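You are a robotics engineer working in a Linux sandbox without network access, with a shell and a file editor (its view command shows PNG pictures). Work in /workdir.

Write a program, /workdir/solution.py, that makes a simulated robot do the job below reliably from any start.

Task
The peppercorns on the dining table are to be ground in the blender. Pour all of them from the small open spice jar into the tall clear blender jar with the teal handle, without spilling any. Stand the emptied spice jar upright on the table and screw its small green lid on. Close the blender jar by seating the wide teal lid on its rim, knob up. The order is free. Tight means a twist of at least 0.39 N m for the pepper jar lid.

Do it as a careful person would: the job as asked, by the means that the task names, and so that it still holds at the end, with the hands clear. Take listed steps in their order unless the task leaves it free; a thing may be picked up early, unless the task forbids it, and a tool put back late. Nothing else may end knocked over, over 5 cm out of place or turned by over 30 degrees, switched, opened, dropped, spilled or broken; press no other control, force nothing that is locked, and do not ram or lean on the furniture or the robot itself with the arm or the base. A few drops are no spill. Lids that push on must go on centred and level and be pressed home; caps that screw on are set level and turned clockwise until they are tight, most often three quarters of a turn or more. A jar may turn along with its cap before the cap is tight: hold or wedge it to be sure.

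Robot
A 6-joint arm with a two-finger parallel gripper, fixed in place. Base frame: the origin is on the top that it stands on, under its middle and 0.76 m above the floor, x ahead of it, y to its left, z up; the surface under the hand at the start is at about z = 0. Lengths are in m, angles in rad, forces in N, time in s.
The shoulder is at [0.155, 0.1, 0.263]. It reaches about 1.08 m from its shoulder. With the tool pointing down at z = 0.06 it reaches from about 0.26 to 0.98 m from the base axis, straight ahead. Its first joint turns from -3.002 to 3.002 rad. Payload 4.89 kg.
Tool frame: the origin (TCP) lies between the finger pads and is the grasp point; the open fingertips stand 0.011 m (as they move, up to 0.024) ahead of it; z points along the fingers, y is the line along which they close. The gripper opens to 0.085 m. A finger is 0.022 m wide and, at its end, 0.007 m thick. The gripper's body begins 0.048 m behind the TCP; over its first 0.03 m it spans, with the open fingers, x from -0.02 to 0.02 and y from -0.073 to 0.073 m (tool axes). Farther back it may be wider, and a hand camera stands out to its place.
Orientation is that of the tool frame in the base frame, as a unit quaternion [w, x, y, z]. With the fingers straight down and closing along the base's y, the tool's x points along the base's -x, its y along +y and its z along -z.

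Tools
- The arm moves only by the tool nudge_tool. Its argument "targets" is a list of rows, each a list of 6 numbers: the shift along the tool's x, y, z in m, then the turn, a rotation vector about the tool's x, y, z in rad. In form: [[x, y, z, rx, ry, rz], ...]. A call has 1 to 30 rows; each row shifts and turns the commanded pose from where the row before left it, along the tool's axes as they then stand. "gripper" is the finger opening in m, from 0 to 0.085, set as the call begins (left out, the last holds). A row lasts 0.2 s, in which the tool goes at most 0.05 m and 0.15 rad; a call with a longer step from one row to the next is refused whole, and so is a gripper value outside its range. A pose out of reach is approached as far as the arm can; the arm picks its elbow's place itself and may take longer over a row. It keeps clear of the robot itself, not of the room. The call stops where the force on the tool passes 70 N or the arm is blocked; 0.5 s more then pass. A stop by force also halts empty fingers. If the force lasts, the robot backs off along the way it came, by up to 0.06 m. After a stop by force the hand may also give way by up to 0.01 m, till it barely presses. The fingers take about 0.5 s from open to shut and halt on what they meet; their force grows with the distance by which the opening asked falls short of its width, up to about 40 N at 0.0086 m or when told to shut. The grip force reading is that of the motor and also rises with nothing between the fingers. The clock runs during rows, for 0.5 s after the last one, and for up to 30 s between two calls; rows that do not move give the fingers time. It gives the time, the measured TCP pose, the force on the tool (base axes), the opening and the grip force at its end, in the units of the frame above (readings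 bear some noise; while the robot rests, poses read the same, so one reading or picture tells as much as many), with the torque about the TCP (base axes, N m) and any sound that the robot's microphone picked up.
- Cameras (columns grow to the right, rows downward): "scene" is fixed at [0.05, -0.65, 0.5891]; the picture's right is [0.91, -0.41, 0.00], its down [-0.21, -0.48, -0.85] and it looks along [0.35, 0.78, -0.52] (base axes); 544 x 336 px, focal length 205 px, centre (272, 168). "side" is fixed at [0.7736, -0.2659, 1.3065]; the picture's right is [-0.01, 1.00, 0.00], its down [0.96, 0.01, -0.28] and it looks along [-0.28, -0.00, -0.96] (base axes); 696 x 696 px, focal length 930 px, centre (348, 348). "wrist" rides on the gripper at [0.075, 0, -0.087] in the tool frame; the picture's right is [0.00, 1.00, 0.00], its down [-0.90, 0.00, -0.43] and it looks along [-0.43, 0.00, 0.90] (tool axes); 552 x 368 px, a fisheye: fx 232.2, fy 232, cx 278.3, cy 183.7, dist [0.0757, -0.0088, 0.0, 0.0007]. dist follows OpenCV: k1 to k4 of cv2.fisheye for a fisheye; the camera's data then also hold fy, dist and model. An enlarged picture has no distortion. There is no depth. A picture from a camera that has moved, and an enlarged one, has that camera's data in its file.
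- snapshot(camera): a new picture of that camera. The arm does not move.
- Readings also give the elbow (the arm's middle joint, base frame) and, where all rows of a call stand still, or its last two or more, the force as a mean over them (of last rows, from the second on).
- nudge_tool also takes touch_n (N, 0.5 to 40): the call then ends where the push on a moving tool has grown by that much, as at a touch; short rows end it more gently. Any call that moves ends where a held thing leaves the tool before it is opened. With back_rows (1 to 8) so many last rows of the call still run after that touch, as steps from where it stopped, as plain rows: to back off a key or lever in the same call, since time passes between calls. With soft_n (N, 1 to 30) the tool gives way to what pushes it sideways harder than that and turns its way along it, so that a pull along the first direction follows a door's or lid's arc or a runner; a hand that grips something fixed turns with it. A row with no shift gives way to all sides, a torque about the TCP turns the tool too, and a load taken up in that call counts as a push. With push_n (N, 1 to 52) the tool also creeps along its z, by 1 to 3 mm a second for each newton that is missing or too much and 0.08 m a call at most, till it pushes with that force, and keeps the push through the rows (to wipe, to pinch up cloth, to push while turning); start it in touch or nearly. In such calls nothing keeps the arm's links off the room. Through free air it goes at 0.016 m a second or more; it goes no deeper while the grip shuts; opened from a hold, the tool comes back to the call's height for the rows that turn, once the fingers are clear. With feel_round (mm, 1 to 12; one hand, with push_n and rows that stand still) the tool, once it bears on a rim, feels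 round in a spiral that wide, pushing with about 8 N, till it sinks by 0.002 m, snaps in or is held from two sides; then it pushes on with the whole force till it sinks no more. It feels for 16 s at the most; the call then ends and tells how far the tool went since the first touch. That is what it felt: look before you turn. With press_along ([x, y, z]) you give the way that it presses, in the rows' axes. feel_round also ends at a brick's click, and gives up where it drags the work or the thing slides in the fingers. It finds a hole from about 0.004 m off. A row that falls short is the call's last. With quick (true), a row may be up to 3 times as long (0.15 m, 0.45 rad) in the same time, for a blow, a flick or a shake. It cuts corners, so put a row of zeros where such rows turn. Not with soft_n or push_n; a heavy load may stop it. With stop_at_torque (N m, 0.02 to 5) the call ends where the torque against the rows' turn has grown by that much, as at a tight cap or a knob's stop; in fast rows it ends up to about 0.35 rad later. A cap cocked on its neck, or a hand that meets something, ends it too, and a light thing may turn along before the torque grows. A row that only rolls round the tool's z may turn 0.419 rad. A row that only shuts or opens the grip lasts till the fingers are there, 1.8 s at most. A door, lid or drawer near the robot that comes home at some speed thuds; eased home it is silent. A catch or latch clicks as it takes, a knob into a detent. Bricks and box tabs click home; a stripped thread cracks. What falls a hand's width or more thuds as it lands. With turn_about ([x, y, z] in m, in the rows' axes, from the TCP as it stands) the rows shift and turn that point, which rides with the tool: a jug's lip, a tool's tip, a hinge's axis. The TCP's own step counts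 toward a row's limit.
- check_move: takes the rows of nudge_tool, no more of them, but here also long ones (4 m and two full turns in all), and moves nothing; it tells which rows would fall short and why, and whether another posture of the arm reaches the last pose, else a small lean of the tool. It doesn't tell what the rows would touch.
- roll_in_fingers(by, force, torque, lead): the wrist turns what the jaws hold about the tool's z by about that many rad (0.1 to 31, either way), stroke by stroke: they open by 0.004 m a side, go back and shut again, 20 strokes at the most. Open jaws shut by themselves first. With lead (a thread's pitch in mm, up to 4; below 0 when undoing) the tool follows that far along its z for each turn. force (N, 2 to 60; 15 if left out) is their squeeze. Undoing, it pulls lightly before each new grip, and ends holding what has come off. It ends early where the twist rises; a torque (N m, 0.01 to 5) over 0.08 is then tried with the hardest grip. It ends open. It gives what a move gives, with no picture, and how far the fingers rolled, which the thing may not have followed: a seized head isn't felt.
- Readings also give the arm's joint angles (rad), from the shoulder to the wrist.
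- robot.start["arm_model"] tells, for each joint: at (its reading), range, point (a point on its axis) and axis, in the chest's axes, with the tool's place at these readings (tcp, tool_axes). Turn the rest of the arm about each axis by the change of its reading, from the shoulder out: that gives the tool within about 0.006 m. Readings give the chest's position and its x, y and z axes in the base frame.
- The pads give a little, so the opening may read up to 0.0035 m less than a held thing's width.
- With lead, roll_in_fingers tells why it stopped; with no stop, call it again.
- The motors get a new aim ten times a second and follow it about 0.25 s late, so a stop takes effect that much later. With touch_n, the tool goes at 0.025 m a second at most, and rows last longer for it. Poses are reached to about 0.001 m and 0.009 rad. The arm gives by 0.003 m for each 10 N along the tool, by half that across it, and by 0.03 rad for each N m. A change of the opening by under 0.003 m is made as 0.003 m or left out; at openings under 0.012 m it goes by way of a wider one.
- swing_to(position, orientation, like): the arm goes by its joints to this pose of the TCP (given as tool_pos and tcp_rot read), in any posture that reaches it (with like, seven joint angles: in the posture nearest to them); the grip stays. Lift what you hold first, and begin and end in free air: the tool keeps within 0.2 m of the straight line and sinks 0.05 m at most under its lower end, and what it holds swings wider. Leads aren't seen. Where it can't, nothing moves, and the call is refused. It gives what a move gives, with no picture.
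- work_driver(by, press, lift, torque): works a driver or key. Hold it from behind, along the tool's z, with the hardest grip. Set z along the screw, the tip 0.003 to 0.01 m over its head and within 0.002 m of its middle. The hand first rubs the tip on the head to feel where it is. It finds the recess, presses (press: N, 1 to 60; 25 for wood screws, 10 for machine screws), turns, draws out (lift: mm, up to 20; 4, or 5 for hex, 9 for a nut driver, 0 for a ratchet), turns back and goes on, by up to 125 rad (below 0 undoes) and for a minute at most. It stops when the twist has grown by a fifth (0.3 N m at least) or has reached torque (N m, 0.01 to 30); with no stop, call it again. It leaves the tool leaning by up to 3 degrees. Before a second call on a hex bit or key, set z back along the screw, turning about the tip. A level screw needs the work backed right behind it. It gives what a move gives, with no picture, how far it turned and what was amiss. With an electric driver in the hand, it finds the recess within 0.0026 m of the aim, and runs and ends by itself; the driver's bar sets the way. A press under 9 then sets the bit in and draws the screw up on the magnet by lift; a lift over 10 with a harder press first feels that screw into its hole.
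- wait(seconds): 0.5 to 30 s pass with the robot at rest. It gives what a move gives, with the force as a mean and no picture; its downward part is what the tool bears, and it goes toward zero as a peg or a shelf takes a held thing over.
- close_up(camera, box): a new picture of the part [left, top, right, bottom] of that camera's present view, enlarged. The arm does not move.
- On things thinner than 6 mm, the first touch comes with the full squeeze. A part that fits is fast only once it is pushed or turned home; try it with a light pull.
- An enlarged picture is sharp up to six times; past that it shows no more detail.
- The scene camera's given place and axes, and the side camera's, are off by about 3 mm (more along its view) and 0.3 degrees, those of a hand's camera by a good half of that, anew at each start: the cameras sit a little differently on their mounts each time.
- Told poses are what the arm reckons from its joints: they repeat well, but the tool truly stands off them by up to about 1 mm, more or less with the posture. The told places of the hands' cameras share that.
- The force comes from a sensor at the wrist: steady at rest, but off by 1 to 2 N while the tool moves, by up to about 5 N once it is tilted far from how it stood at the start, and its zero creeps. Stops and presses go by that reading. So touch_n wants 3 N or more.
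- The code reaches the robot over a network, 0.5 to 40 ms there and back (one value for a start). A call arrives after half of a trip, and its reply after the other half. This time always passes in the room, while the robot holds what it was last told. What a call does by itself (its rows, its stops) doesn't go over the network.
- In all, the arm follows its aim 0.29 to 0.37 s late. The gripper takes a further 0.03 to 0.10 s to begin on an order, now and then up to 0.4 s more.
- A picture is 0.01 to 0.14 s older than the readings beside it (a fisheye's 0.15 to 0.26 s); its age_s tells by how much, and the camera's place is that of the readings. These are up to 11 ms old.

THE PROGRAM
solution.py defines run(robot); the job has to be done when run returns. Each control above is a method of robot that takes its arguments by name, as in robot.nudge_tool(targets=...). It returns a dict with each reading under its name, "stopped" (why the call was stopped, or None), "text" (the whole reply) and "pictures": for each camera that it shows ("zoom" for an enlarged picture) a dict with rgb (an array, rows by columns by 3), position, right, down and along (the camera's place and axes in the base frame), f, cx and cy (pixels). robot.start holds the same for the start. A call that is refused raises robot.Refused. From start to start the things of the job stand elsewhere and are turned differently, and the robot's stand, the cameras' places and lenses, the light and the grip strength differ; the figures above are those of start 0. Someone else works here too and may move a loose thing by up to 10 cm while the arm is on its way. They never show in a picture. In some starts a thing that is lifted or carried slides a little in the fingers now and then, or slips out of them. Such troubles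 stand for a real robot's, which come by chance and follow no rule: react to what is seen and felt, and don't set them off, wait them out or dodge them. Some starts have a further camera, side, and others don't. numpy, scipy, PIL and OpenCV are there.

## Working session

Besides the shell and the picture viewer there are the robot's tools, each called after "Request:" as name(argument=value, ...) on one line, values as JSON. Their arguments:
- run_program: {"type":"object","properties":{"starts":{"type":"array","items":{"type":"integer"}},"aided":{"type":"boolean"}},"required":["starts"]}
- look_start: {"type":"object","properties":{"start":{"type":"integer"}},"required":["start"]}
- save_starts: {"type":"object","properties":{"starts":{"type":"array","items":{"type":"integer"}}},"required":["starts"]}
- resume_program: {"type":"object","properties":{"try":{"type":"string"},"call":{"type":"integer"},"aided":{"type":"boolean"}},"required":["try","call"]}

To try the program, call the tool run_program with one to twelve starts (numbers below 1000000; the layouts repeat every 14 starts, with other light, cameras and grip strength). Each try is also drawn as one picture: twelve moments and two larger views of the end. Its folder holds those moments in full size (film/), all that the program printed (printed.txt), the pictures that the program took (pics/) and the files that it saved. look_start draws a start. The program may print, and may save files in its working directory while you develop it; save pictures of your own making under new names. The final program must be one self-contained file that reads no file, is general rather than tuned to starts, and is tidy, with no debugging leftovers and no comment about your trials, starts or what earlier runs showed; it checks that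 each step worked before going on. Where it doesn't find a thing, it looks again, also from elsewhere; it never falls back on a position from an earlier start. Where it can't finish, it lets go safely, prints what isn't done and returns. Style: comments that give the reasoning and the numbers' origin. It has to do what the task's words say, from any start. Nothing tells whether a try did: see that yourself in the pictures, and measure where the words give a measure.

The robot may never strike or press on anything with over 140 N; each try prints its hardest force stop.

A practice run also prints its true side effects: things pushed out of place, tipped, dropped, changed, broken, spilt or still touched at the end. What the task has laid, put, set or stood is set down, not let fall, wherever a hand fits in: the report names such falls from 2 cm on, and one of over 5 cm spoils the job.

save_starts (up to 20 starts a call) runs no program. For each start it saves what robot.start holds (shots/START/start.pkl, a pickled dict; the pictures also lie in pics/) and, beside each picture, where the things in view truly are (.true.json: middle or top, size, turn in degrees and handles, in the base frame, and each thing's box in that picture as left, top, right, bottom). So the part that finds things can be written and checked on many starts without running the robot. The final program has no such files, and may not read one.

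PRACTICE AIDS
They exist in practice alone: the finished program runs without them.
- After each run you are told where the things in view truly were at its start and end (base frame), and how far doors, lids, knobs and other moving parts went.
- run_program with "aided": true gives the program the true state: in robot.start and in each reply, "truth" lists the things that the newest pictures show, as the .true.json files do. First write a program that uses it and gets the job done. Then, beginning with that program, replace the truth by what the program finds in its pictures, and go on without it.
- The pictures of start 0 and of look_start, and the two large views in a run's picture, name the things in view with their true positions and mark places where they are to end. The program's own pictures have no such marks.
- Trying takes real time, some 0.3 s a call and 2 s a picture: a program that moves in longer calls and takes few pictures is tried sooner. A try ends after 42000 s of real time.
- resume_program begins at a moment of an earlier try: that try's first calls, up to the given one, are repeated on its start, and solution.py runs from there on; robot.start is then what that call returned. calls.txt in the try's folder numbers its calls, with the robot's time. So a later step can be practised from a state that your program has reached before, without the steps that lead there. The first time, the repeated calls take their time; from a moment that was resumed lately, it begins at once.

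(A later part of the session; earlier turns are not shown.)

Request:
run_program(starts=[14,15,17,18,24,26])

```text
start 14: the program ran to its end; ended at 232 s after 172 calls; force stops 0; side effects: none; picture: runs/014_start14/film.png
truly, at the start (base frame, m): pepper jar middle [0.396, -0.359, 0.049], turned -67.0 degrees; blender jar middle [0.328, -0.024, 0.095], turned 8.0 degrees; dining table top [0.304, -0.332, 0.0], turned 135.0 degrees; blender lid middle [0.09, -0.288, 0.022], turned -129.0 degrees; blender jar rim top [0.303, -0.028, 0.19], turned 8.0 degrees
truly, at the end (base frame, m): pepper jar middle [0.408, -0.38, 0.049], turned -171.0 degrees; blender jar middle [0.328, -0.024, 0.095], turned 8.0 degrees; dining table top [0.304, -0.332, 0.0], turned 135.0 degrees; blender lid middle [0.306, -0.026, 0.204], turned -26.0 degrees; blender jar rim top [0.303, -0.028, 0.19], turned 8.0 degrees; pepper jar lid middle [0.408, -0.38, 0.094], turned 134.0 degrees
Mishap: the arm stopped: stopped in row 7: the held thing left the tool; the commanded pose is now the measured one.
Mishap: the arm stopped: stopped in row 4: the held thing left the tool; the commanded pose is now the measured one.

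start 15: the program ran to its end; ended at 164 s after 119 calls; force stops 0; side effects: none; picture: runs/014_start15/film.png
truly, at the start (base frame, m): pepper jar middle [0.409, -0.437, 0.049], turned 135.0 degrees; blender jar middle [0.408, -0.051, 0.095], turned -7.0 degrees; dining table top [0.304, -0.332, 0.0], turned 135.0 degrees; blender lid middle [0.279, -0.357, 0.022], turned -175.0 degrees; blender jar rim top [0.383, -0.047, 0.19], turned -7.0 degrees
truly, at the end (base frame, m): pepper jar middle [0.406, -0.437, 0.049], turned 134.0 degrees; blender jar middle [0.408, -0.051, 0.095], turned -7.0 degrees; dining table top [0.304, -0.332, 0.0], turned 135.0 degrees; blender lid middle [0.382, -0.047, 0.204], turned -160.0 degrees; blender jar rim top [0.383, -0.047, 0.19], turned -7.0 degrees; pepper jar lid middle [0.406, -0.437, 0.094], turned -129.0 degrees

start 17: the program ran to its end; ended at 460 s after 317 calls; force stops 0; side effects: none; picture: runs/014_start17/film.png
truly, at the start (base frame, m): pepper jar middle [0.419, -0.433, 0.049], turned 176.0 degrees; blender jar middle [0.399, -0.076, 0.095], turned 91.0 degrees; dining table top [0.339, -0.297, 0.0], turned 135.0 degrees; blender lid middle [0.203, -0.309, 0.022], turned 36.0 degrees; blender jar rim top [0.4, -0.101, 0.19], turned 91.0 degrees
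truly, at the end (base frame, m): pepper jar middle [0.433, -0.468, 0.049], turned -148.0 degrees; blender jar middle [0.399, -0.076, 0.095], turned 91.0 degrees; dining table top [0.339, -0.297, 0.0], turned 135.0 degrees; blender lid middle [0.401, -0.104, 0.204], turned 52.0 degrees; blender jar rim top [0.4, -0.101, 0.19], turned 91.0 degrees
Mishap: the arm stopped: stopped in row 5: the held thing left the tool; the commanded pose is now the measured one.
Mishap: the arm stopped: stopped in row 5: the held thing left the tool; the commanded pose is now the measured one.
Mishap: the arm stopped: stopped in row 3: the held thing left the tool; the commanded pose is now the measured one.
Mishap: the arm stopped: stopped in row 3: the held thing left the tool; the commanded pose is now the measured one.
Mishap: the arm stopped: stopped in row 4: the held thing left the tool; the commanded pose is now the measured one.
Mishap: the arm stopped: stopped in row 5: the held thing left the tool; the commanded pose is now the measured one.
Mishap: the arm stopped: stopped in row 5: the held thing left the tool; the commanded pose is now the measured one.
Mishap: the arm stopped: stopped in row 5: the held thing left the tool; the commanded pose is now the measured one.
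Not done: screwing the spice jar shut.

start 18: the program ran to its end; ended at 386 s after 300 calls; force stops 0; side effects: none; picture: runs/014_start18/film.png
truly, at the start (base frame, m): pepper jar middle [0.426, -0.371, 0.049], turned -174.0 degrees; blender jar middle [0.418, -0.007, 0.095], turned -141.0 degrees; dining table top [0.339, -0.297, 0.0], turned 135.0 degrees; blender lid middle [0.219, -0.229, 0.022], turned 49.0 degrees; blender jar rim top [0.438, 0.009, 0.19], turned -141.0 degrees
truly, at the end (base frame, m): pepper jar middle [0.455, -0.385, 0.049], turned 32.0 degrees; blender jar middle [0.418, -0.007, 0.095], turned -141.0 degrees; dining table top [0.339, -0.297, 0.0], turned 135.0 degrees; blender lid middle [0.44, 0.01, 0.204], turned 45.0 degrees; blender jar rim top [0.438, 0.009, 0.19], turned -141.0 degrees; pepper jar lid middle [0.455, -0.385, 0.094], turned 87.0 degrees
Mishap: the arm stopped: stopped in row 3: the held thing left the tool; the commanded pose is now the measured one.
Mishap: the arm stopped: stopped in row 3: the held thing left the tool; the commanded pose is now the measured one.
Mishap: the arm stopped: stopped in row 3: the held thing left the tool; the commanded pose is now the measured one.
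Mishap: the arm stopped: stopped in row 3: the held thing left the tool; the commanded pose is now the measured one.
Mishap: the arm stopped: stopped in row 3: the held thing left the tool; the commanded pose is now the measured one.
Mishap: the arm stopped: stopped in row 3: the held thing left the tool; the commanded pose is now the measured one.
Mishap: the arm stopped: stopped in row 3: the held thing left the tool; the commanded pose is now the measured one.
Mishap: the arm stopped: stopped in row 3: the held thing left the tool; the commanded pose is now the measured one.
Not done: screwing the spice jar shut.

start 24: the program ran to its end; ended at 182 s after 124 calls; force stops 0; side effects: none; picture: runs/014_start24/film.png
truly, at the start (base frame, m): pepper jar middle [0.395, -0.37, 0.049], turned 76.0 degrees; blender jar middle [0.308, -0.077, 0.095], turned -69.0 degrees; dining table top [0.304, -0.332, 0.0], turned 135.0 degrees; blender lid middle [0.146, -0.298, 0.022], turned 148.0 degrees; blender jar rim top [0.299, -0.053, 0.19], turned -69.0 degrees
truly, at the end (base frame, m): pepper jar middle [0.407, -0.375, 0.049], turned 35.0 degrees; blender jar middle [0.308, -0.077, 0.095], turned -69.0 degrees; dining table top [0.304, -0.332, 0.0], turned 135.0 degrees; blender lid middle [0.301, -0.052, 0.204], turned -136.0 degrees; blender jar rim top [0.299, -0.053, 0.19], turned -69.0 degrees; pepper jar lid middle [0.407, -0.375, 0.094], turned -147.0 degrees

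start 26: the program ran to its end; ended at 195 s after 192 calls; force stops 0; side effects: none; picture: runs/014_start26/film.png
truly, at the start (base frame, m): pepper jar middle [0.373, -0.346, 0.049], turned -45.0 degrees; blender jar middle [0.256, -0.104, 0.095], turned -49.0 degrees; dining table top [0.304, -0.332, 0.0], turned 135.0 degrees; blender lid middle [0.173, -0.258, 0.022], turned 51.0 degrees; blender jar rim top [0.239, -0.085, 0.19], turned -49.0 degrees
truly, at the end (base frame, m): pepper jar middle [0.374, -0.348, 0.049], turned -71.0 degrees; blender jar middle [0.256, -0.104, 0.095], turned -49.0 degrees; dining table top [0.304, -0.332, 0.0], turned 135.0 degrees; blender lid middle [0.097, -0.218, 0.022], turned 51.0 degrees; blender jar rim top [0.239, -0.085, 0.19], turned -49.0 degrees; pepper jar lid middle [0.374, -0.348, 0.094], turned -140.0 degrees
Mishap: there is no room to take the teal lid.
Mishap: there is no room to take the teal lid.
Mishap: there is no room to take the teal lid.
Mishap: there is no room to take the teal lid.
Mishap: there is no room to take the teal lid.
Mishap: there is no room to take the teal lid.
Mishap: there is no room to take the teal lid.
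Mishap: there is no room to take the teal lid.
Not done: closing the blender jar.
```

```bash
cd /workdir && ls && wc -l src/*.py dev/*.py && cat mk.sh && cat src/0_head.py src/a_geometry.py
```

```text
dev
mk.sh
pics
runs
shots
solution.py
src
start0
tmp
   52 src/0_head.py
  122 src/a_geometry.py
  186 src/b_vision.py
   90 src/c_arm.py
   86 src/d_room.py
  130 src/e_table.py
  208 src/f_hand.py
  295 src/g_job.py
   90 dev/base.py
   20 dev/cal1.py
   54 dev/cal2.py
   63 dev/debug.py
   19 dev/e1.py
   38 dev/e2.py
   46 dev/e3.py
   47 dev/e4.py
   27 dev/e5.py
    6 dev/lib.py
   13 dev/mont.py
   19 dev/plate.py
   21 dev/refit.py
   12 dev/slides.py
   12 dev/t1.py
   13 dev/t2.py
   25 dev/t3.py
    8 dev/test_kin.py
   16 dev/x1.py
   23 dev/x2.py
   15 dev/xh.py
 1756 total
#!/bin/sh
cd /workdir; if [ "$1" = final ]; then cat src/*.py > solution.py; else cat src/*.py dev/debug.py $1 > solution.py; fi; python -m pyflakes solution.py 2>/dev/null; python -c "import ast;ast.parse(open('solution.py').read())"; wc -l solution.py
"""Pours the peppercorns into the blender, screws the spice jar shut and puts the blender's lid on.

Things are found by colour and measured by fitting their round outlines in enlarged pictures. Moves
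are chosen among candidates by the room that a model of the arm has. Each step looks again before
it touches anything and checks its result; after a mishap the table is surveyed anew.
"""
import contextlib
import itertools
from collections import namedtuple

import cv2
import numpy as np
from scipy import ndimage
from scipy.spatial.transform import Rotation, Slerp


# ---------------------------------------------------------------- the things

# Sizes in m, as measured in enlarged pictures. `outline` lists the circles (radius, height) that
# bound the coloured part: the ring on the glass jar's neck, the blender's foot, a lid's disc.
Shape = namedtuple("Shape", "name colour outline hollow radius height")
JAR = Shape("spice jar", "green", ((0.03135, 0.0822),), True, 0.034, 0.098)
CAP = Shape("green lid", "green", ((0.0315, 0.001), (0.0313, 0.0137)), False, 0.0315, 0.015)
CLOSED_JAR = Shape("closed spice jar", "green", ((0.03135, 0.0822), (0.0313, 0.101)), False, 0.034, 0.102)
BLENDER = Shape("blender jar", "teal", ((0.0553, 0.0), (0.0555, 0.027)), False, 0.065, 0.19)
LID = Shape("teal lid", "teal", ((0.0717, 0.008), (0.0719, 0.016)), False, 0.072, 0.043)

# The middle line of the blender's handle: (distance from the jar's axis, height).
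HANDLE_BOW = np.array([(0.075, 0.17), (0.095, 0.168), (0.108, 0.155), (0.11, 0.13),
                       (0.108, 0.105), (0.105, 0.08), (0.092, 0.064), (0.072, 0.06)])
NECK_RADIUS = 0.027  # inside the spice jar's mouth

# A lid sinks by `depth` past its vessel's rim if it is centred to within `play`.
Seat = namedtuple("Seat", "vessel depth play")
SEATS = {CAP: Seat(JAR, 0.009, 0.0008), LID: Seat(BLENDER, 0.008, 0.005)}

# The pads close on the thing's axis, `ahead` of the TCP, with their lowest corner `floor` above its foot.
# The jar is held on its straight wall; a lid as deeply as the table, or the disc under its knob, allows.
Grasp = namedtuple("Grasp", "floor ahead opening width")
GRASPS = {
    JAR: Grasp(0.04, 0.003, 0.085, 0.068),
    CAP: Grasp(0.0015, 0.012, 0.079, 0.062),
    LID: Grasp(0.019, 0.012, 0.06, 0.035),
}


class Trouble(Exception):
    """A step did not go as planned; the message says what was seen or felt."""


class NoRoom(Trouble):
    """No candidate move keeps clear of everything."""


# ---------------------------------------------------------------- poses

UP = np.array([0.0, 0.0, 1.0])
DOWN = np.pi / 2  # as a dip: the fingers point straight down
Pose = namedtuple("Pose", "p R")  # of the TCP; with a leading axis, a whole path


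def turn(vector):
    return Rotation.from_rotvec(vector).as_matrix()


def heading(azimuth):
    return np.array([np.cos(azimuth), np.sin(azimuth), 0.0])


def at_height(point, z):
    return np.array([point[0], point[1], z])


def apart(a, b):
    """Distance in plan."""
    return float(np.hypot(a[0] - b[0], a[1] - b[1]))


def pointing(azimuth, dip=DOWN):
    """Tool axes with the fingers `dip` below level, closing level, and the camera on top."""
    z = np.cos(dip) * heading(azimuth) - np.sin(dip) * UP
    x = np.sin(dip) * heading(azimuth) + np.cos(dip) * UP
    return np.column_stack([x, np.cross(z, x), z])


def moved(pose, shift):
    return Pose(pose.p + shift, pose.R)


def drawn_back(pose, distance):
    return moved(pose, -distance * pose.R[:, 2])


def line(*poses):
    """The straight path through poses, in steps of 15 mm or 0.08 rad at most."""
    ps, Rs = [poses[0].p[None]], [poses[0].R[None]]
    for a, b in zip(poses, poses[1:]):
        rotation = Rotation.from_matrix(b.R @ a.R.T).as_rotvec()
        steps = int(max(np.linalg.norm(b.p - a.p) / 0.015, np.linalg.norm(rotation) / 0.08)) + 1
        t = np.arange(1, steps + 1)[:, None] / steps
        ps.append(a.p + t * (b.p - a.p))
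        Rs.append(turn(t * rotation) @ a.R)
    return Pose(np.concatenate(ps), np.concatenate(Rs))


def pose_at(path, index):
    return Pose(path.p[index], path.R[index])


# ---------------------------------------------------------------- the arm

class Kinematics:
    """Closed-form model of the arm, in the elbow-up posture in which it starts.

    Joints 2, 3 and 4 have parallel axes, so the arm is a planar chain that stands a fixed
    distance to the left of joint 1. The lengths come from robot.start["arm_model"].
    """

    def __init__(self, start):
        model = start["arm_model"]
        real = [0, 1, 3, 4, 5, 6]  # the model's third entry is a dummy
        points = np.array(model["point"])[real] + start["chest position"]
        axes = np.array(model["axis"])[real]
        self.base, left = points[0], axes[1]
        self.left_of = (points - self.base) @ left
        flat = points - np.outer(self.left_of, left)
        self.upper, self.fore = np.linalg.norm(np.diff(flat[1:4], axis=0), axis=1)
        self.link = (points[4] - points[5]) @ axes[4]
        wrist = points[4] - self.link * axes[4]
        self.hand = np.linalg.norm(np.array(model["tcp"]) + start["chest position"] - wrist)
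        self.limits = np.array(model["range"])[real] + [0.08, -0.08]
        self.limits[2, 0] = 0.3  # a straight elbow and a wrist in line with it are singular
        self.limits[4] = 0.45, np.pi - 0.45

    @staticmethod
    def _frame(q1):
        zero = np.zeros_like(q1)
        return np.stack([np.cos(q1), np.sin(q1), zero], -1), np.stack([-np.sin(q1), np.cos(q1), zero], -1)

    def joints(self, pose):
        """Joint angles for a pose or a path; NaN where it is out of reach or range."""
        x, z = pose.R[..., 0], pose.R[..., 2]
        wrist = pose.p - self.hand * z - self.base
        with np.errstate(invalid="ignore"):
            q1 = np.arctan2(wrist[..., 1], wrist[..., 0])
            q1 = q1 - np.arcsin(self.left_of[4] / np.hypot(wrist[..., 0], wrist[..., 1]))
            ahead, left = self._frame(q1)
            q5 = np.arccos(np.sum(z * left, -1))
            lean = np.arctan2(-z[..., 2], np.sum(z * ahead, -1))
            link = np.sin(lean)[..., None] * ahead + np.cos(lean)[..., None] * UP
            u, h = np.sum((wrist - self.link * link) * ahead, -1), (wrist - self.link * link)[..., 2]
            q3 = np.arccos((u * u + h * h - self.upper ** 2 - self.fore ** 2) / (2 * self.upper * self.fore))
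            q2 = np.arctan2(u, h) - np.arctan2(self.fore * np.sin(q3), self.upper + self.fore * np.cos(q3))
            middle = self.limits[3].mean()
            q4 = (q2 + q3 + np.pi / 2 - lean - middle + np.pi) % (2 * np.pi) + middle - np.pi
            q6 = np.arctan2(np.sum(x * np.cross(link, z), -1), -np.sum(x * link, -1))
            q = np.stack([q1, q2, q3, q4, q5, q6], -1)
            good = np.all((q >= self.limits[:, 0]) & (q <= self.limits[:, 1]), -1)
        return np.where(good[..., None], q, np.nan)

    def corners(self, q):
        """Where the arm bends, from the shoulder to the wrist."""
        ahead, left = self._frame(q[..., 0])

        def along(angle):
            return np.sin(angle)[..., None] * ahead + np.cos(angle)[..., None] * UP

        shoulder = self.base + self.left_of[1] * left
        upper_end = shoulder + self.upper * along(q[..., 1])
        elbow = upper_end + (self.left_of[2] - self.left_of[1]) * left
        fore_end = elbow + self.fore * along(q[..., 1] + q[..., 2])
        bend = fore_end + (self.left_of[4] - self.left_of[2]) * left
        wrist = bend + self.link * along(q[..., 1] + q[..., 2] - q[..., 3] + np.pi / 2)
        return shoulder, upper_end, elbow, fore_end, bend, wrist
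```

```bash
cd /workdir && cat src/c_arm.py src/d_room.py
```

```text
# ---------------------------------------------------------------- the robot

ROW_TIME = 0.2


class Arm:
    """The robot's controls, in terms of poses in the base frame."""

    def __init__(self, robot):
        self.robot, self.reading = robot, robot.start
        self.first_pose = self.pose
        self.cameras = {name: Picture(data) for name, data in robot.start["pictures"].items()}
        self.settled = True

    @property
    def pose(self):
        w, x, y, z = self.reading["tcp_rot"]
        return Pose(np.array(self.reading["tool_pos"]), Rotation.from_quat([x, y, z, w]).as_matrix())

    @property
    def opening(self):
        return self.reading["gripper_width"]

    def nudge(self, rows, **options):
        """Runs rows, 30 to a call. Returns whether the touch or the twist that was asked for came."""
        for first in range(0, len(rows), 30):
            self.reading = self.robot.nudge_tool(targets=np.asarray(rows[first:first + 30], float).tolist(), **options)
            self.settled = False
            stopped = self.reading["stopped"]
            if stopped and "asked" in stopped:
                return True
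            if stopped:
                raise Trouble(f"the arm stopped: {stopped}")
        return False

    def follow(self, path, speed=0.22, spin=0.7, **options):
        """Goes along a path that begins where the tool is, at up to `speed` m/s and `spin` rad/s."""
        turns = Rotation.from_matrix(path.R)
        times = np.maximum(np.linalg.norm(np.diff(path.p, axis=0), axis=1) / speed,
                           (turns[:-1].inv() * turns[1:]).magnitude() / spin)
        times = np.concatenate([[0], np.cumsum(times + 1e-6)])
        at = np.linspace(0, times[-1], int(times[-1] / ROW_TIME) + 2)
        p, R = np.column_stack([np.interp(at, times, axis) for axis in path.p.T]), Slerp(times, turns)(at)
        rows = np.hstack([R[:-1].inv().apply(np.diff(p, axis=0)), (R[:-1].inv() * R[1:]).as_rotvec()])
        touched = self.nudge(rows, **options)
        if not touched and np.linalg.norm(self.pose.p - path.p[-1]) > 0.012:
            raise Trouble("the arm fell short of its aim")
        return touched

    def go(self, *poses, **options):
        return self.follow(line(self.pose, *poses), **options)

    def lower(self, depth):
        """Goes straight down until a light touch; 4 N is just over what the moving sensor can tell."""
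        return self.go(moved(self.pose, -depth * UP), speed=0.01, touch_n=4)

    def lift(self, height):
        self.go(moved(self.pose, height * UP), speed=0.08)

    def grip(self, opening):
        self.nudge(np.zeros((3, 6)), gripper=opening)

    def wait(self, seconds=0.5):
        self.reading = self.robot.wait(seconds=seconds)
        self.settled = True

    def settle(self):
        """The arm follows 0.37 s late and the fisheye's picture is 0.26 s old: more than a call's last 0.5 s."""
        if not self.settled:
            self.wait()

    def snapshot(self, camera):
        self.settle()
        return Picture(self.robot.snapshot(camera=camera)["pictures"][camera])

    def close_up(self, camera, points, margin):
        """An enlarged picture of the points and `margin` m round them; None if they are out of view."""
        self.settle()
        lens = self.cameras[camera]
        if camera == "wrist":  # it rides on the tool, so its first picture serves for any pose
            points = self.first_pose.p + (points - self.pose.p) @ self.pose.R @ self.first_pose.R.T
        pixels = lens.project(points)
        if lens.shows(pixels).mean() < 0.8:
            return None
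        middle = (pixels.min(0) + pixels.max(0)) / 2
        half = np.ptp(pixels, axis=0).max() / 2 + margin * lens.focal[0] / np.linalg.norm(points.mean(0) - lens.position)
        box = np.clip([middle - half - 2, middle + half + 2], 0, lens.size).astype(int)
        return Picture(self.robot.close_up(camera=camera, box=box.ravel().tolist())["pictures"]["zoom"])


# ---------------------------------------------------------------- room to move

Held = namedtuple("Held", "shape foot dip")  # its foot in the tool frame; the tool's dip when it is upright

# The robot's mounting plate (two corners) and the post on it (x, y, radius, top), as the scene camera shows them.
PLATE = np.array([(-0.12, -0.21, 0.07), (0.152, 0.135, 0.1)])
POST = (-0.085, -0.167, 0.035, 2.0)
WRIST_CAMERA = np.array([0.075, 0.0, -0.087])  # in the tool frame, from the robot's description
AMPLE, ENOUGH = 0.025, 0.006  # gaps in m: one that is worth no detour, and one just over the errors of measuring


def axis_in_tool(dip):
    """The upright, in the axes of a tool that points `dip` below level."""
    return np.array([np.cos(dip), 0.0, -np.sin(dip)])


def hand_balls(opening, held):
    """Balls (x, y, z, radius) that cover the hand and its load, in the tool frame.

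    The fingers, knuckles and camera are where the robot's description puts them.
    """
    side, tip = opening / 2, fingertips(opening)
    finger = [(0.005, side + 0.004, tip - 0.006, 0.007), (-0.005, side + 0.004, tip - 0.006, 0.007),
              (0, side + 0.006, tip - 0.022, 0.013), (0, side + 0.012, tip - 0.045, 0.017),
              (0, max(side + 0.012, 0.045), -0.063, 0.021), (0, 0.03, -0.09, 0.028)]
    body = [(0, 0, -0.068, 0.022), (0, 0, -0.11, 0.04), (0, 0, -0.15, 0.045), (0, 0, -0.19, 0.045),
            (0.082, 0, -0.1, 0.03), (0.045, 0, -0.12, 0.025), (-0.048, 0, -0.105, 0.022)]
    balls = [np.array(finger), np.array(finger) * [1, -1, 1, 1], np.array(body)]
    if held:
        upright = pointing(0, held.dip)
        for z in np.arange(0.009, held.shape.height, 0.04):
            rim = held.foot + circle(held.shape.radius - 0.008, z, 20) @ upright
            balls.append(np.column_stack([rim, np.full(len(rim), 0.009)]))
    return np.vstack(balls)


def fingertips(opening):
    """How far the fingertips stand ahead of the TCP; they swing forward as they close."""
    return np.interp(opening, [0.033, 0.045, 0.062, 0.085], [0.023, 0.0217, 0.018, 0.011])


def arm_balls(corners):
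    """Centres and radii of balls along the arm, from the shoulder's housing to the wrist."""
    shoulder, upper_end, elbow, fore_end, bend, wrist = corners
    centres = [shoulder + t * (upper_end - shoulder) for t in (0, 0.2, 0.4, 0.6, 0.8, 1)]
    centres += [elbow + t * (fore_end - elbow) for t in (0, 0.2, 0.4, 0.6, 0.8, 1)]
    centres += [bend, (bend + wrist) / 2, wrist]
    return np.stack(centres, -2), np.array([0.087, 0.075] + [0.065] * 5 + [0.05] * 4 + [0.06] * 4)


def smallest_gaps(kinematics, path, balls, columns):
    """The arm's and the hand's least gap along a path to the table, the robot and columns (x, y, radius, top).

    Both are -1 where the arm cannot follow: out of reach, or past the end of a joint.
    """
    q = kinematics.joints(path)
    if np.isnan(q).any() or np.abs(np.diff(q, axis=0)).max(initial=0) > 0.5:
        return np.full(2, -1.0)

    def to_surroundings(centres, radii):
        x, y, z = (centres[..., i, None] for i in range(3))
        beside = np.maximum(np.hypot(x - columns[:, 0], y - columns[:, 1]) - columns[:, 2], 0)
        to_columns = np.hypot(beside, np.maximum(z - columns[:, 3], 0)).min(-1) - radii
        to_table = AMPLE + 5 * (centres[..., 2] - radii)  # its height is exact, so any gap at all is ample
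        return min(to_columns.min(), to_table.min())

    arm, radii = arm_balls(kinematics.corners(q))
    hand = path.p[:, None] + balls[:, :3] @ np.swapaxes(path.R, 1, 2)
    to_plate = np.linalg.norm(hand - np.clip(hand, *PLATE), axis=-1) - balls[:, 3]
    to_upper_arm = np.linalg.norm(hand[:, :, None] - arm[:, None, :6], axis=-1) - radii[:6] - balls[:, 3:]
    return np.array([to_surroundings(arm, radii), min(to_surroundings(hand, balls[:, 3]), to_plate.min(), to_upper_arm.min())])


def routes(start, goal):
    """Paths from pose to pose, the short ones first. They keep a load upright if both poses do."""
    yield line(start, goal)
    half_turn = turn(Rotation.from_matrix(goal.R @ start.R.T).as_rotvec() / 2)
    for bulge, other_way, height in itertools.product((0, 0.15), (0, np.pi), (0, 0.17, 0.28, 0.4)):
        height = max(height, start.p[2], goal.p[2])
        middle = at_height((start.p + goal.p) / 2, 0)
        middle += bulge * middle / np.linalg.norm(middle)  # round the robot's own body
        yield line(start, Pose(at_height(start.p, height), start.R),
                   Pose(at_height(middle, height), turn(other_way * UP) @ half_turn @ start.R),
                   Pose(at_height(goal.p, height), goal.R), goal)
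```

```bash
cd /workdir && cat src/f_hand.py
```

```text
# ---------------------------------------------------------------- moving, taking and setting down

AZIMUTHS = np.arange(24) * np.pi / 12
ASTRAY = 0.015  # more than any camera errs by: someone has moved the thing
HOVER = 0.08  # a grasp begins this far back, with the fingertips clear of every one of the things

# Poses (x, y, z, azimuth) from which the wrist camera overlooks the arm's half of the table.
LOOKOUTS = [(0.38, -0.22, 0.48, 2.3), (0.5, -0.42, 0.4, 2.3), (0.5, 0.1, 0.42, -2.6), (0.62, -0.2, 0.4, 3.1)]

Option = namedtuple("Option", "path choice penalty")


def ideal_hold(shape, dip):
    """How a thing sits in the fingers when it has been taken as GRASPS says; a finger is 22 mm wide."""
    floor, ahead, _, width = GRASPS[shape]
    height = floor + 0.011 * abs(np.cos(dip)) + (fingertips(width) - ahead) * np.sin(dip)
    return Held(shape, [0, 0, ahead] - height * axis_in_tool(dip), dip)


def holding(held, foot, azimuth):
    """The tool's pose when the held thing stands upright with its foot there."""
    R = pointing(azimuth, held.dip)
    return Pose(foot - R @ held.foot, R)


class Hand:
    """Moves the tool clear of everything on the table, and takes, carries and sets down things."""

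    def __init__(self, robot):
        self.arm = Arm(robot)
        self.table = Table(self.arm)
        self.places = self.table.places
        self.kinematics = Kinematics(robot.start)
        self.held = None

    # ---- finding a way

    def gaps(self, path, but=(), opening=None, held=None):
        balls = hand_balls(opening or self.arm.opening, held or self.held)
        return smallest_gaps(self.kinematics, path, balls, self.table.columns(but))

    def travel(self, goal):
        """Takes the shortest path that has as much room as its ends. Returns False if no path has enough."""
        here = self.gaps(line(self.arm.pose))
        needed = np.clip(here - 0.001, -0.5, ENOUGH)
        wanted = np.minimum(np.minimum(here, self.gaps(line(goal))), AMPLE) - 0.002
        best, best_margin = None, -np.inf
        for path in routes(self.arm.pose, goal):
            room = self.gaps(path)
            if np.all(room > needed) and min(room - wanted) > best_margin:
                best, best_margin = path, min(room - wanted)
                if best_margin >= 0:
                    break
        if best is not None:
            self.arm.follow(best, speed=0.15 if self.held else 0.22)  # gently, so that the peppercorns stay at rest
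        return best is not None

    def start_on(self, options, purpose, but=(), opening=None):
        """Goes to the start of the option that has most room for the least travel, and returns its choice."""
        q = self.kinematics.joints(self.arm.pose)
        ranked = []
        for option in options:
            room = self.gaps(option.path, but, opening)
            if room.min() > ENOUGH:
                travel = np.nansum(np.abs(self.kinematics.joints(pose_at(option.path, 0)) - q))
                ranked.append((0.1 * travel + option.penalty - 3 * np.minimum(room / AMPLE, 1).sum(), option))
        for _, option in sorted(ranked, key=lambda entry: entry[0]):
            if self.travel(pose_at(option.path, 0)):
                return option.choice
        raise NoRoom(f"there is no room to {purpose}")

    # ---- looking

    def lookouts(self):
        """Goes from lookout to lookout; each turn of a loop over this finds the hand at another."""
        for x, y, z, azimuth in LOOKOUTS:
            if self.travel(Pose(np.array([x, y, z]), pointing(azimuth, self.held.dip if self.held else DOWN))):
                yield

    def survey(self, shapes, needed):
        """Locates the things from here, and from elsewhere as long as a needed one is missing."""
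        for _ in itertools.chain([None], self.lookouts()):
            shapes = self.table.survey(shapes)
            if not set(shapes) & set(needed):
                return
        raise Trouble("no camera shows the " + " or the ".join(shape.name for shape in shapes))

    def has_moved(self, shape):
        """Looks for a thing again; whether it has moved too far for what was planned round it."""
        before, here = self.places[shape], self.arm.pose
        if self.table.locate(shape):
            return apart(before, self.places[shape]) > ASTRAY
        self.survey([shape], [shape])
        return apart(before, self.places[shape]) > ASTRAY or not self.travel(here)

    def reach(self, shape, options, purpose, but=(), opening=None):
        """Like start_on, for options that depend on where a thing is: they are made anew if it has moved."""
        for _ in range(5):
            choice = self.start_on(options(), purpose, but, opening)
            if not self.has_moved(shape):
                return choice
        raise Trouble(f"the {shape.name} does not stay in one place")

    def look_at(self, shape, aside):
        """A close picture from above, with the TCP `aside` behind the thing; the camera is 75 mm ahead of it."""
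        def options():
            over = self.places[shape] + (shape.height + 0.075) * UP
            return [Option(line(Pose(over - aside * heading(azimuth), pointing(azimuth))), None, 0) for azimuth in AZIMUTHS]

        self.reach(shape, options, f"look at the {shape.name}")
        return self.arm.close_up("wrist", outline_points(shape, self.places[shape]), 0.01)

    def inspect_load(self):
        """Measures how the thing sits in the fingers, where it can slide, or swing about their line."""
        self.arm.settle()
        (shape, foot, dip), pose = self.held, self.arm.pose
        if not self.grips(shape):
            raise Trouble(f"the {shape.name} is not in the fingers")
        foot, R = pose.p + pose.R @ foot, pose.R @ pointing(0, dip).T
        picture = self.arm.close_up("wrist", outline_points(shape, foot, R), 0.018)
        fit = picture and fit_outline(picture, shape, foot, R, tilts=[pose.R[:, 1]])
        if not fit or fit.share < FITS:
            raise Trouble(f"the {shape.name} does not sit in the fingers as it was taken")
        axis = fit.R[:, 2] @ pose.R
        foot = fit.point - self.table.height_error * UP
        self.held = Held(shape, (foot - pose.p) @ pose.R, np.arctan2(-axis[2], axis[0]))

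    # ---- handling

    def grips(self, shape):
        return abs(self.arm.opening - GRASPS[shape].width) < 0.006  # the pads give by up to 3.5 mm

    def close_on(self, held):
        self.arm.grip(0.0)
        if not self.grips(held.shape):
            raise Trouble(f"the fingers closed to {self.arm.opening:.3f} m on the {held.shape.name}")
        self.held = held

    def grasp_pose(self, shape, azimuth, dip):
        return holding(ideal_hold(shape, dip), self.places[shape], azimuth)

    def grasp_option(self, shape, azimuth, dip, penalty=0.0, onward=()):
        grasp = self.grasp_pose(shape, azimuth, dip)
        return Option(line(drawn_back(grasp, HOVER), grasp, *onward), (azimuth, dip), penalty)

    def close_in(self, shape, goal):
        """Moves the open fingers round a thing, with a look half way and at the pose that `goal()` gives.

        Returns whether the thing is between them; if it is not, they are drawn back.
        """
        start = self.arm.pose
        for back, slack in ((0.045, ASTRAY), (0.0, 0.005)):  # the fingers clear it by 8 mm a side
            touched = self.arm.go(drawn_back(goal(), back), speed=0.025, touch_n=6)
            foot = self.table.measure(shape, self.places[shape])
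            if touched or foot is None or apart(foot, self.places[shape]) > slack:
                self.arm.go(start, speed=0.08)
                return False
            self.places[shape] = foot
        return True

    def take(self, shape, options):
        """Grips a thing where it stands, by one of the grasp options. Returns the azimuth and the thing's place."""
        self.arm.grip(GRASPS[shape].opening)
        but = [shape, JAR] if self.table.is_on_vessel(shape) else [shape]
        for _ in range(3):
            azimuth, dip = self.reach(shape, options, f"take the {shape.name}", but)
            if self.close_in(shape, lambda: self.grasp_pose(shape, azimuth, dip)):
                self.close_on(ideal_hold(shape, dip))
                return azimuth, self.places.pop(shape)
        raise Trouble(f"the fingers do not get round the {shape.name}")

    def pick_up(self, shape, choices):
        """Takes a thing by one of the choices (azimuth, dip, penalty), and lifts it just clear."""
        self.take(shape, lambda: [self.grasp_option(shape, *choice) for choice in choices])

        # A thing that lies by the edge of the robot's plate is also drawn away from it.
        lifted = moved(self.arm.pose, 0.02 * UP)
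        ends = [lifted] + [moved(lifted, 0.04 * heading(azimuth)) for azimuth in AZIMUTHS[::2]]
        end = max(ends, key=lambda end: min(*self.gaps(line(moved(end, 0.01 * UP), moved(end, 0.1 * UP))), 0.015))
        self.arm.go(lifted, moved(end, 0.01 * UP), speed=0.08)
        self.inspect_load()

    def let_go(self, foot):
        """Leaves the held thing with its foot there, and draws the fingers back the way they came."""
        shape, self.held = self.held.shape, None
        self.places[shape] = foot
        self.arm.grip(GRASPS[shape].opening)
        self.arm.go(drawn_back(self.arm.pose, HOVER), speed=0.1)

    def set_down(self, near):
        """Stands the held thing on bare table, as close to `near` as there is room."""
        shape = self.held.shape

        def way(spot, azimuth):
            down = holding(self.held, spot, azimuth)
            return line(moved(down, 0.04 * UP), down, drawn_back(down, HOVER))

        options = [Option(way(spot, azimuth), (spot, azimuth), 0.7 * rank)
                   for rank, spot in enumerate(self.table.free_spots(shape, near)) for azimuth in AZIMUTHS]
        spot, azimuth = self.start_on(options, f"set down the {shape.name}", opening=GRASPS[shape].opening)
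        with contextlib.suppress(Trouble):  # however it sits in the fingers, the touch will tell when it is down
            self.inspect_load()
        self.arm.go(holding(self.held, spot + 0.02 * UP, azimuth), speed=0.08)
        if not self.arm.lower(0.04):
            raise Trouble(f"the {shape.name} does not meet the table")
        self.let_go(spot)
```

```bash
cd /workdir && cat src/g_job.py
```

```text
# ---------------------------------------------------------------- the job

# The jar is taken from the side, which leaves its mouth free; a 30 degree dip keeps the wrist above
# the crockery. Rolled by 2.95 rad while the dip is taken out, its mouth points 148 degrees from up.
JAR_DIP, FULL_ROLL = np.radians(30), 2.95
POUR_HEIGHT = 0.3  # of the TCP: the lip stays 6 to 8 cm over the rim, and the camera clears it when it swings under
DRY = 13  # of the pour's 45 poses, this one tilts the jar by 45 degrees: a last look, before anything runs out

LID_DIPS = np.radians([90, 72, 55, 42])  # near the robot, only a leaning tool keeps the shoulder off the blender
FLIP_DIPS = np.radians([35, 125])  # a quarter turn apart, with wrist and camera clear of the table at both
OVER_RIM = 0.02  # a lid is carried over its vessel this high, in case it has slid down in the fingers

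STROKE = 3.0  # rad: half of the last joint's range, so that half of all azimuths can serve
PALM = 0.047  # this far behind the TCP, the green lid comes to bear between the open hand's knuckles
TWIST = 0.47  # N m: the 0.39 that is asked for, and a margin for the sensor's noise


class Job:
    def __init__(self, robot):
        self.hand = Hand(robot)
        self.arm, self.table, self.places = self.hand.arm, self.hand.table, self.hand.places
        self.things = [LID, CAP, JAR, BLENDER]  # the plainest first: a place that is taken is no candidate
        self.home = None  # where the spice jar was first seen
        self.poured = False

    def set_down(self):
        """The jar goes back to where it stood; a lid further out, where the arm has room on all sides."""
        self.hand.set_down(self.home * (1 if self.hand.held.shape == JAR else 1.3))

    # ---- the peppercorns

    def pouring(self, azimuth, side):
        """The path that tips the jar over with the lowest point of its lip above the blender's middle."""
        held = self.hand.held
        axis = axis_in_tool(held.dip)
        rolls = np.linspace(0.01, FULL_ROLL, 45)
        R = np.array([pointing(azimuth, held.dip * max(1 - roll / 2.6, 0)) @ turn([0, 0, side * roll]) for roll in rolls])
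        axes = R @ axis
        tipping = axes * [1, 1, 0] / np.linalg.norm(axes[:, :2], axis=1, keepdims=True)
        lip = R @ (held.foot + JAR.height * axis) + NECK_RADIUS * axes[:, 2:] * tipping
        # The stream arcs on by about 35 mm before it lands, so the lip stays half of that short.
        p = self.places[BLENDER] - 0.017 * tipping - lip
        p[:, 2] = POUR_HEIGHT
        return Pose(p, R)

    def pour(self):
        def options():
            return [Option(self.pouring(azimuth, side), (azimuth, side), 0) for azimuth in AZIMUTHS for side in (1, -1)]

        choice = self.hand.reach(BLENDER, options, "pour")
        self.hand.inspect_load()
        path, aim = self.pouring(*choice), self.places[BLENDER]
        self.arm.go(pose_at(path, 0), speed=0.08)
        self.arm.follow(pose_at(path, np.s_[:DRY + 1]))
        if self.table.locate(BLENDER) and apart(aim, self.places[BLENDER]) > ASTRAY:
            self.arm.follow(pose_at(path, np.s_[DRY::-1]))
            raise Trouble("the blender jar is no longer under the spice jar")
        self.arm.follow(pose_at(path, np.s_[DRY:]), spin=0.35)  # slowly, for a thin stream
        self.arm.wait(1.5)
        self.poured = True
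        self.arm.follow(pose_at(path, np.s_[::-1]))

    def jar_is_empty(self):
        return not shows_peppercorns(self.hand.look_at(JAR, 0.075), self.places[JAR])

    def empty_jar(self):
        if self.poured and self.jar_is_empty():
            return
        if self.home is None:
            self.home = self.places[JAR]
        self.hand.pick_up(JAR, [(azimuth, JAR_DIP, 0) for azimuth in AZIMUTHS])
        self.pour()
        self.set_down()
        if not self.jar_is_empty():
            raise Trouble("peppercorns are left in the spice jar")

    # ---- either lid

    def pick_up_lid(self, lid, dips, ways):
        """Takes a lid in a hold that one of the ways onto its vessel suits, best without turning it."""
        choices = []
        for rank, dip in enumerate(dips):
            held = ideal_hold(lid, dip)
            suited = {way.choice for way in ways(held)
                      if self.hand.gaps(way.path, [lid, JAR], GRASPS[lid].width, held).min() > 2 * ENOUGH}
            if suited:
                choices += [(azimuth, dip, 0.8 * rank + (azimuth not in suited)) for azimuth in AZIMUTHS]
        self.hand.pick_up(lid, choices)

    @contextlib.contextmanager
    def making_room(self, lid):
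        """If the lid lies where it cannot be taken as needed, moves it into the open for the next attempt."""
        try:
            yield
        except NoRoom:
            self.hand.pick_up(lid, [(azimuth, dip, 0.8 * rank) for rank, dip in enumerate(LID_DIPS) for azimuth in AZIMUTHS])
            self.set_down()
            raise

    def seat(self, ways):
        """Lowers the held lid onto its vessel until it sinks past the rim. Returns the place of its foot.

        Lid and vessel are measured by the same camera from the same pose, so the error of its mount
        drops out. What is left is the arm's own; a lid that lands on the rim is tried a little aside.
        """
        hand, arm, lid = self.hand, self.arm, self.hand.held.shape
        vessel, depth, play = SEATS[lid]
        for _ in range(3):
            azimuth = hand.reach(vessel, lambda: ways(hand.held), f"put on the {lid.name}", but=[JAR])
            rim = at_height(self.places[vessel], vessel.height)
            for aside in (np.zeros(3), *circle(play, 0, 4)):
                hand.inspect_load()
                arm.go(holding(hand.held, rim + aside + OVER_RIM * UP, azimuth), speed=0.15)
                touched = arm.lower(OVER_RIM + 2 * depth)
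                foot = arm.pose.p + arm.pose.R @ hand.held.foot
                if touched and abs(rim[2] - foot[2] - depth) < depth / 2:
                    return foot
                arm.lift(rim[2] + OVER_RIM - foot[2])
                if not touched:
                    break
        raise Trouble(f"the {lid.name} does not go onto the {vessel.name}")

    # ---- the green lid

    def turn_cap_over(self):
        """Two quarter turns about the line of the fingers, with the lid standing on its edge in between."""
        hand, arm = self.hand, self.arm
        low, high = FLIP_DIPS
        first, second = ideal_hold(CAP, low), ideal_hold(CAP, high)

        def poses(spot, azimuth):
            def pose(held, dip, height):  # of the lid's middle
                R = pointing(azimuth, dip)
                return Pose(at_height(spot, height) - R @ (held.foot + CAP.height / 2 * axis_in_tool(held.dip)), R)

            on_edge = CAP.radius + 0.006
            return (pose(first, low, on_edge), pose(first, high, on_edge), pose(second, low, CAP.radius),
                    pose(second, low, on_edge), pose(second, high, on_edge), pose(second, high, CAP.height))

        azimuth, spot = hand.take(CAP, lambda: [hand.grasp_option(CAP, azimuth, low, 0, poses(self.places[CAP], azimuth))
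                                                for azimuth in AZIMUTHS])
        way = poses(spot, azimuth)
        arm.go(*way[:2], speed=0.05)
        arm.lower(0.015)
        hand.held = None
        arm.grip(0.085)
        arm.go(way[2], speed=0.05)
        hand.close_on(second)
        arm.go(*way[3:], speed=0.05)
        arm.lower(0.015)
        hand.let_go(spot)

    def cap_is_upside_down(self):
        return shows_underside(self.hand.look_at(CAP, 0), self.places[CAP])

    def cap_ways(self, held):
        """Ways onto the jar and through the first stroke. They begin with the camera right over the jar."""
        rim = at_height(self.places[JAR], JAR.height)
        return [Option(line(holding(held, rim + OVER_RIM * UP - 0.07 * heading(azimuth), azimuth),
                            *[holding(held, rim, azimuth - angle) for angle in (0, STROKE / 2, STROKE)]), azimuth, 0)
                for azimuth in AZIMUTHS]

    def note_jar_closed(self):
        self.things = [LID, CLOSED_JAR, BLENDER]
        self.places[CLOSED_JAR] = self.places.pop(JAR)
        self.places.pop(CAP, None)
        self.hand.held = None

    def put_cap_on(self):
        """Seats the lid and starts it on its thread; a push of 18 N keeps the light jar from turning along."""
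        hand, arm = self.hand, self.arm
        with self.making_room(CAP):
            if self.cap_is_upside_down():
                if self.table.is_on_vessel(CAP):
                    raise NoRoom("the green lid lies upside down on the jar")
                self.turn_cap_over()
                if self.cap_is_upside_down():
                    raise Trouble("the green lid is still upside down")
            if self.table.is_on_vessel(CAP) and self.places[CAP][2] < JAR.height - 0.7 * SEATS[CAP].depth:
                return self.note_jar_closed()  # it has dropped onto the neck by itself
            self.pick_up_lid(CAP, [DOWN], self.cap_ways)
        self.seat(self.cap_ways)
        _, foot, dip = hand.held
        self.note_jar_closed()
        arm.nudge(np.zeros((4, 6)), push_n=18)
        arm.nudge([[0, 0, 0, *(-STROKE / 30 * axis_in_tool(dip))]] * 30, push_n=18, stop_at_torque=0.15, turn_about=foot.tolist())
        arm.grip(0.085)
        arm.lift(0.06)

    def tighten(self):
        """Turns the lid with the palm of the open hand pressed on it, until the twist is reached.

        The one hand has to hold the jar as well, and does so by pressing it on the table, whose friction
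        holds about 0.01 N m for each N. The fingers would fold or slide under that push; the knuckles do not.
        """
        hand, arm = self.hand, self.arm

        def over(azimuth, height):
            return Pose(at_height(self.places[CLOSED_JAR], CLOSED_JAR.height - PALM + height), pointing(azimuth))

        def options():
            return [Option(line(over(azimuth, 0.11), *[over(azimuth - stroke * part, 0) for part in (0, 0.5, 1)]),
                           (azimuth, stroke), STROKE - stroke) for azimuth in AZIMUTHS for stroke in (STROKE, 2, 1)]

        arm.grip(0.085)
        for _ in range(6):
            azimuth, stroke = hand.reach(CLOSED_JAR, options, "tighten the green lid", but=[CLOSED_JAR])
            if not hand.close_in(CLOSED_JAR, lambda: over(azimuth, 0.04)):
                continue
            tight = False
            if arm.lower(0.05) and arm.pose.p[2] < over(azimuth, 0.007).p[2]:  # a loose lid stands up to 3 mm higher
                arm.nudge(np.zeros((8, 6)), push_n=52)  # the most that push_n gives
                arm.nudge([[0, 0, 0.002, 0, 0, 0]])  # and 7 N more by the arm's give, which stays short of its 70 N stop
                tight = arm.nudge([[0, 0, 0, 0, 0, 0.1]] * round(stroke / 0.1), stop_at_torque=TWIST)
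            arm.lift(over(azimuth, 0.11).p[2] - arm.pose.p[2])
            if tight:
                return
        raise Trouble("the green lid does not come tight")

    def close_jar(self):
        if CAP in self.things:
            self.put_cap_on()
        self.tighten()
        if not self.table.confirm(CLOSED_JAR, self.places[CLOSED_JAR]):
            raise Trouble("the closed spice jar is not standing where it was")

    # ---- the teal lid

    def lid_ways(self, held):
        """Ways onto the blender. They begin where the camera sees its foot clear of the held lid."""
        options = []
        for azimuth, side in itertools.product(AZIMUTHS, (1, -1)):
            foot = at_height(self.places[BLENDER], BLENDER.height + OVER_RIM)
            over = holding(held, foot, azimuth)
            camera = over.p + over.R @ WRIST_CAMERA
            hidden = camera + (foot - camera) * camera[2] / (camera[2] - foot[2])  # the middle of what the lid hides
            # That patch of table is 0.22 m in radius, and the blender's foot 0.055 m.
            shift = at_height(foot - hidden, 0) - 0.3 * heading(azimuth + side * np.pi / 4)
            options.append(Option(line(moved(over, shift), over), azimuth, 0))
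        return options

    def close_blender(self):
        hand, arm = self.hand, self.arm
        with self.making_room(LID):
            self.pick_up_lid(LID, LID_DIPS, self.lid_ways)
        foot = self.seat(self.lid_ways)
        arm.lift(-0.004)  # presses it home with 15 N
        hand.let_go(foot)
        foot = self.table.measure(LID, foot)
        if foot is None or abs(foot[2] - (BLENDER.height - SEATS[LID].depth)) > SEATS[LID].depth / 2:
            raise Trouble("the teal lid does not lie in the rim")

    # ---- mishaps

    def free_hand(self):
        """Sets down what the hand still holds, opens it and takes it to a lookout."""
        hand, arm = self.hand, self.arm
        if hand.held and arm.opening < GRASPS[hand.held.shape].width - 0.01:
            hand.held = None
        if hand.held:
            arm.lift(0.02)
            self.set_down()
        arm.grip(0.085)
        arm.lift(0.03)
        next(hand.lookouts(), None)

    def do(self, what, step, needed):
        """Runs a step until it works, with a free hand and a new survey after each mishap."""
        mishaps = Trouble, self.arm.robot.Refused
        for attempt in range(8):
            try:
                if attempt:
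                    self.free_hand()
                if attempt or any(shape in needed and shape not in self.places for shape in self.things):
                    self.hand.survey(self.things, needed)
                return step()
            except mishaps as mishap:
                print(f"Mishap: {mishap}.")
        print(f"Not done: {what}.")
        with contextlib.suppress(*mishaps):
            self.free_hand()


def run(robot):
    job = Job(robot)
    job.do("emptying the spice jar into the blender", job.empty_jar, [JAR, BLENDER])
    if not job.poured:
        print("Not done: closing the two jars, which has to wait for the pouring.")
        return
    job.do("screwing the spice jar shut", job.close_jar, [CAP, JAR, CLOSED_JAR])
    job.do("closing the blender jar", job.close_blender, [LID, BLENDER])
    with contextlib.suppress(Trouble, robot.Refused):
        job.free_hand()
```

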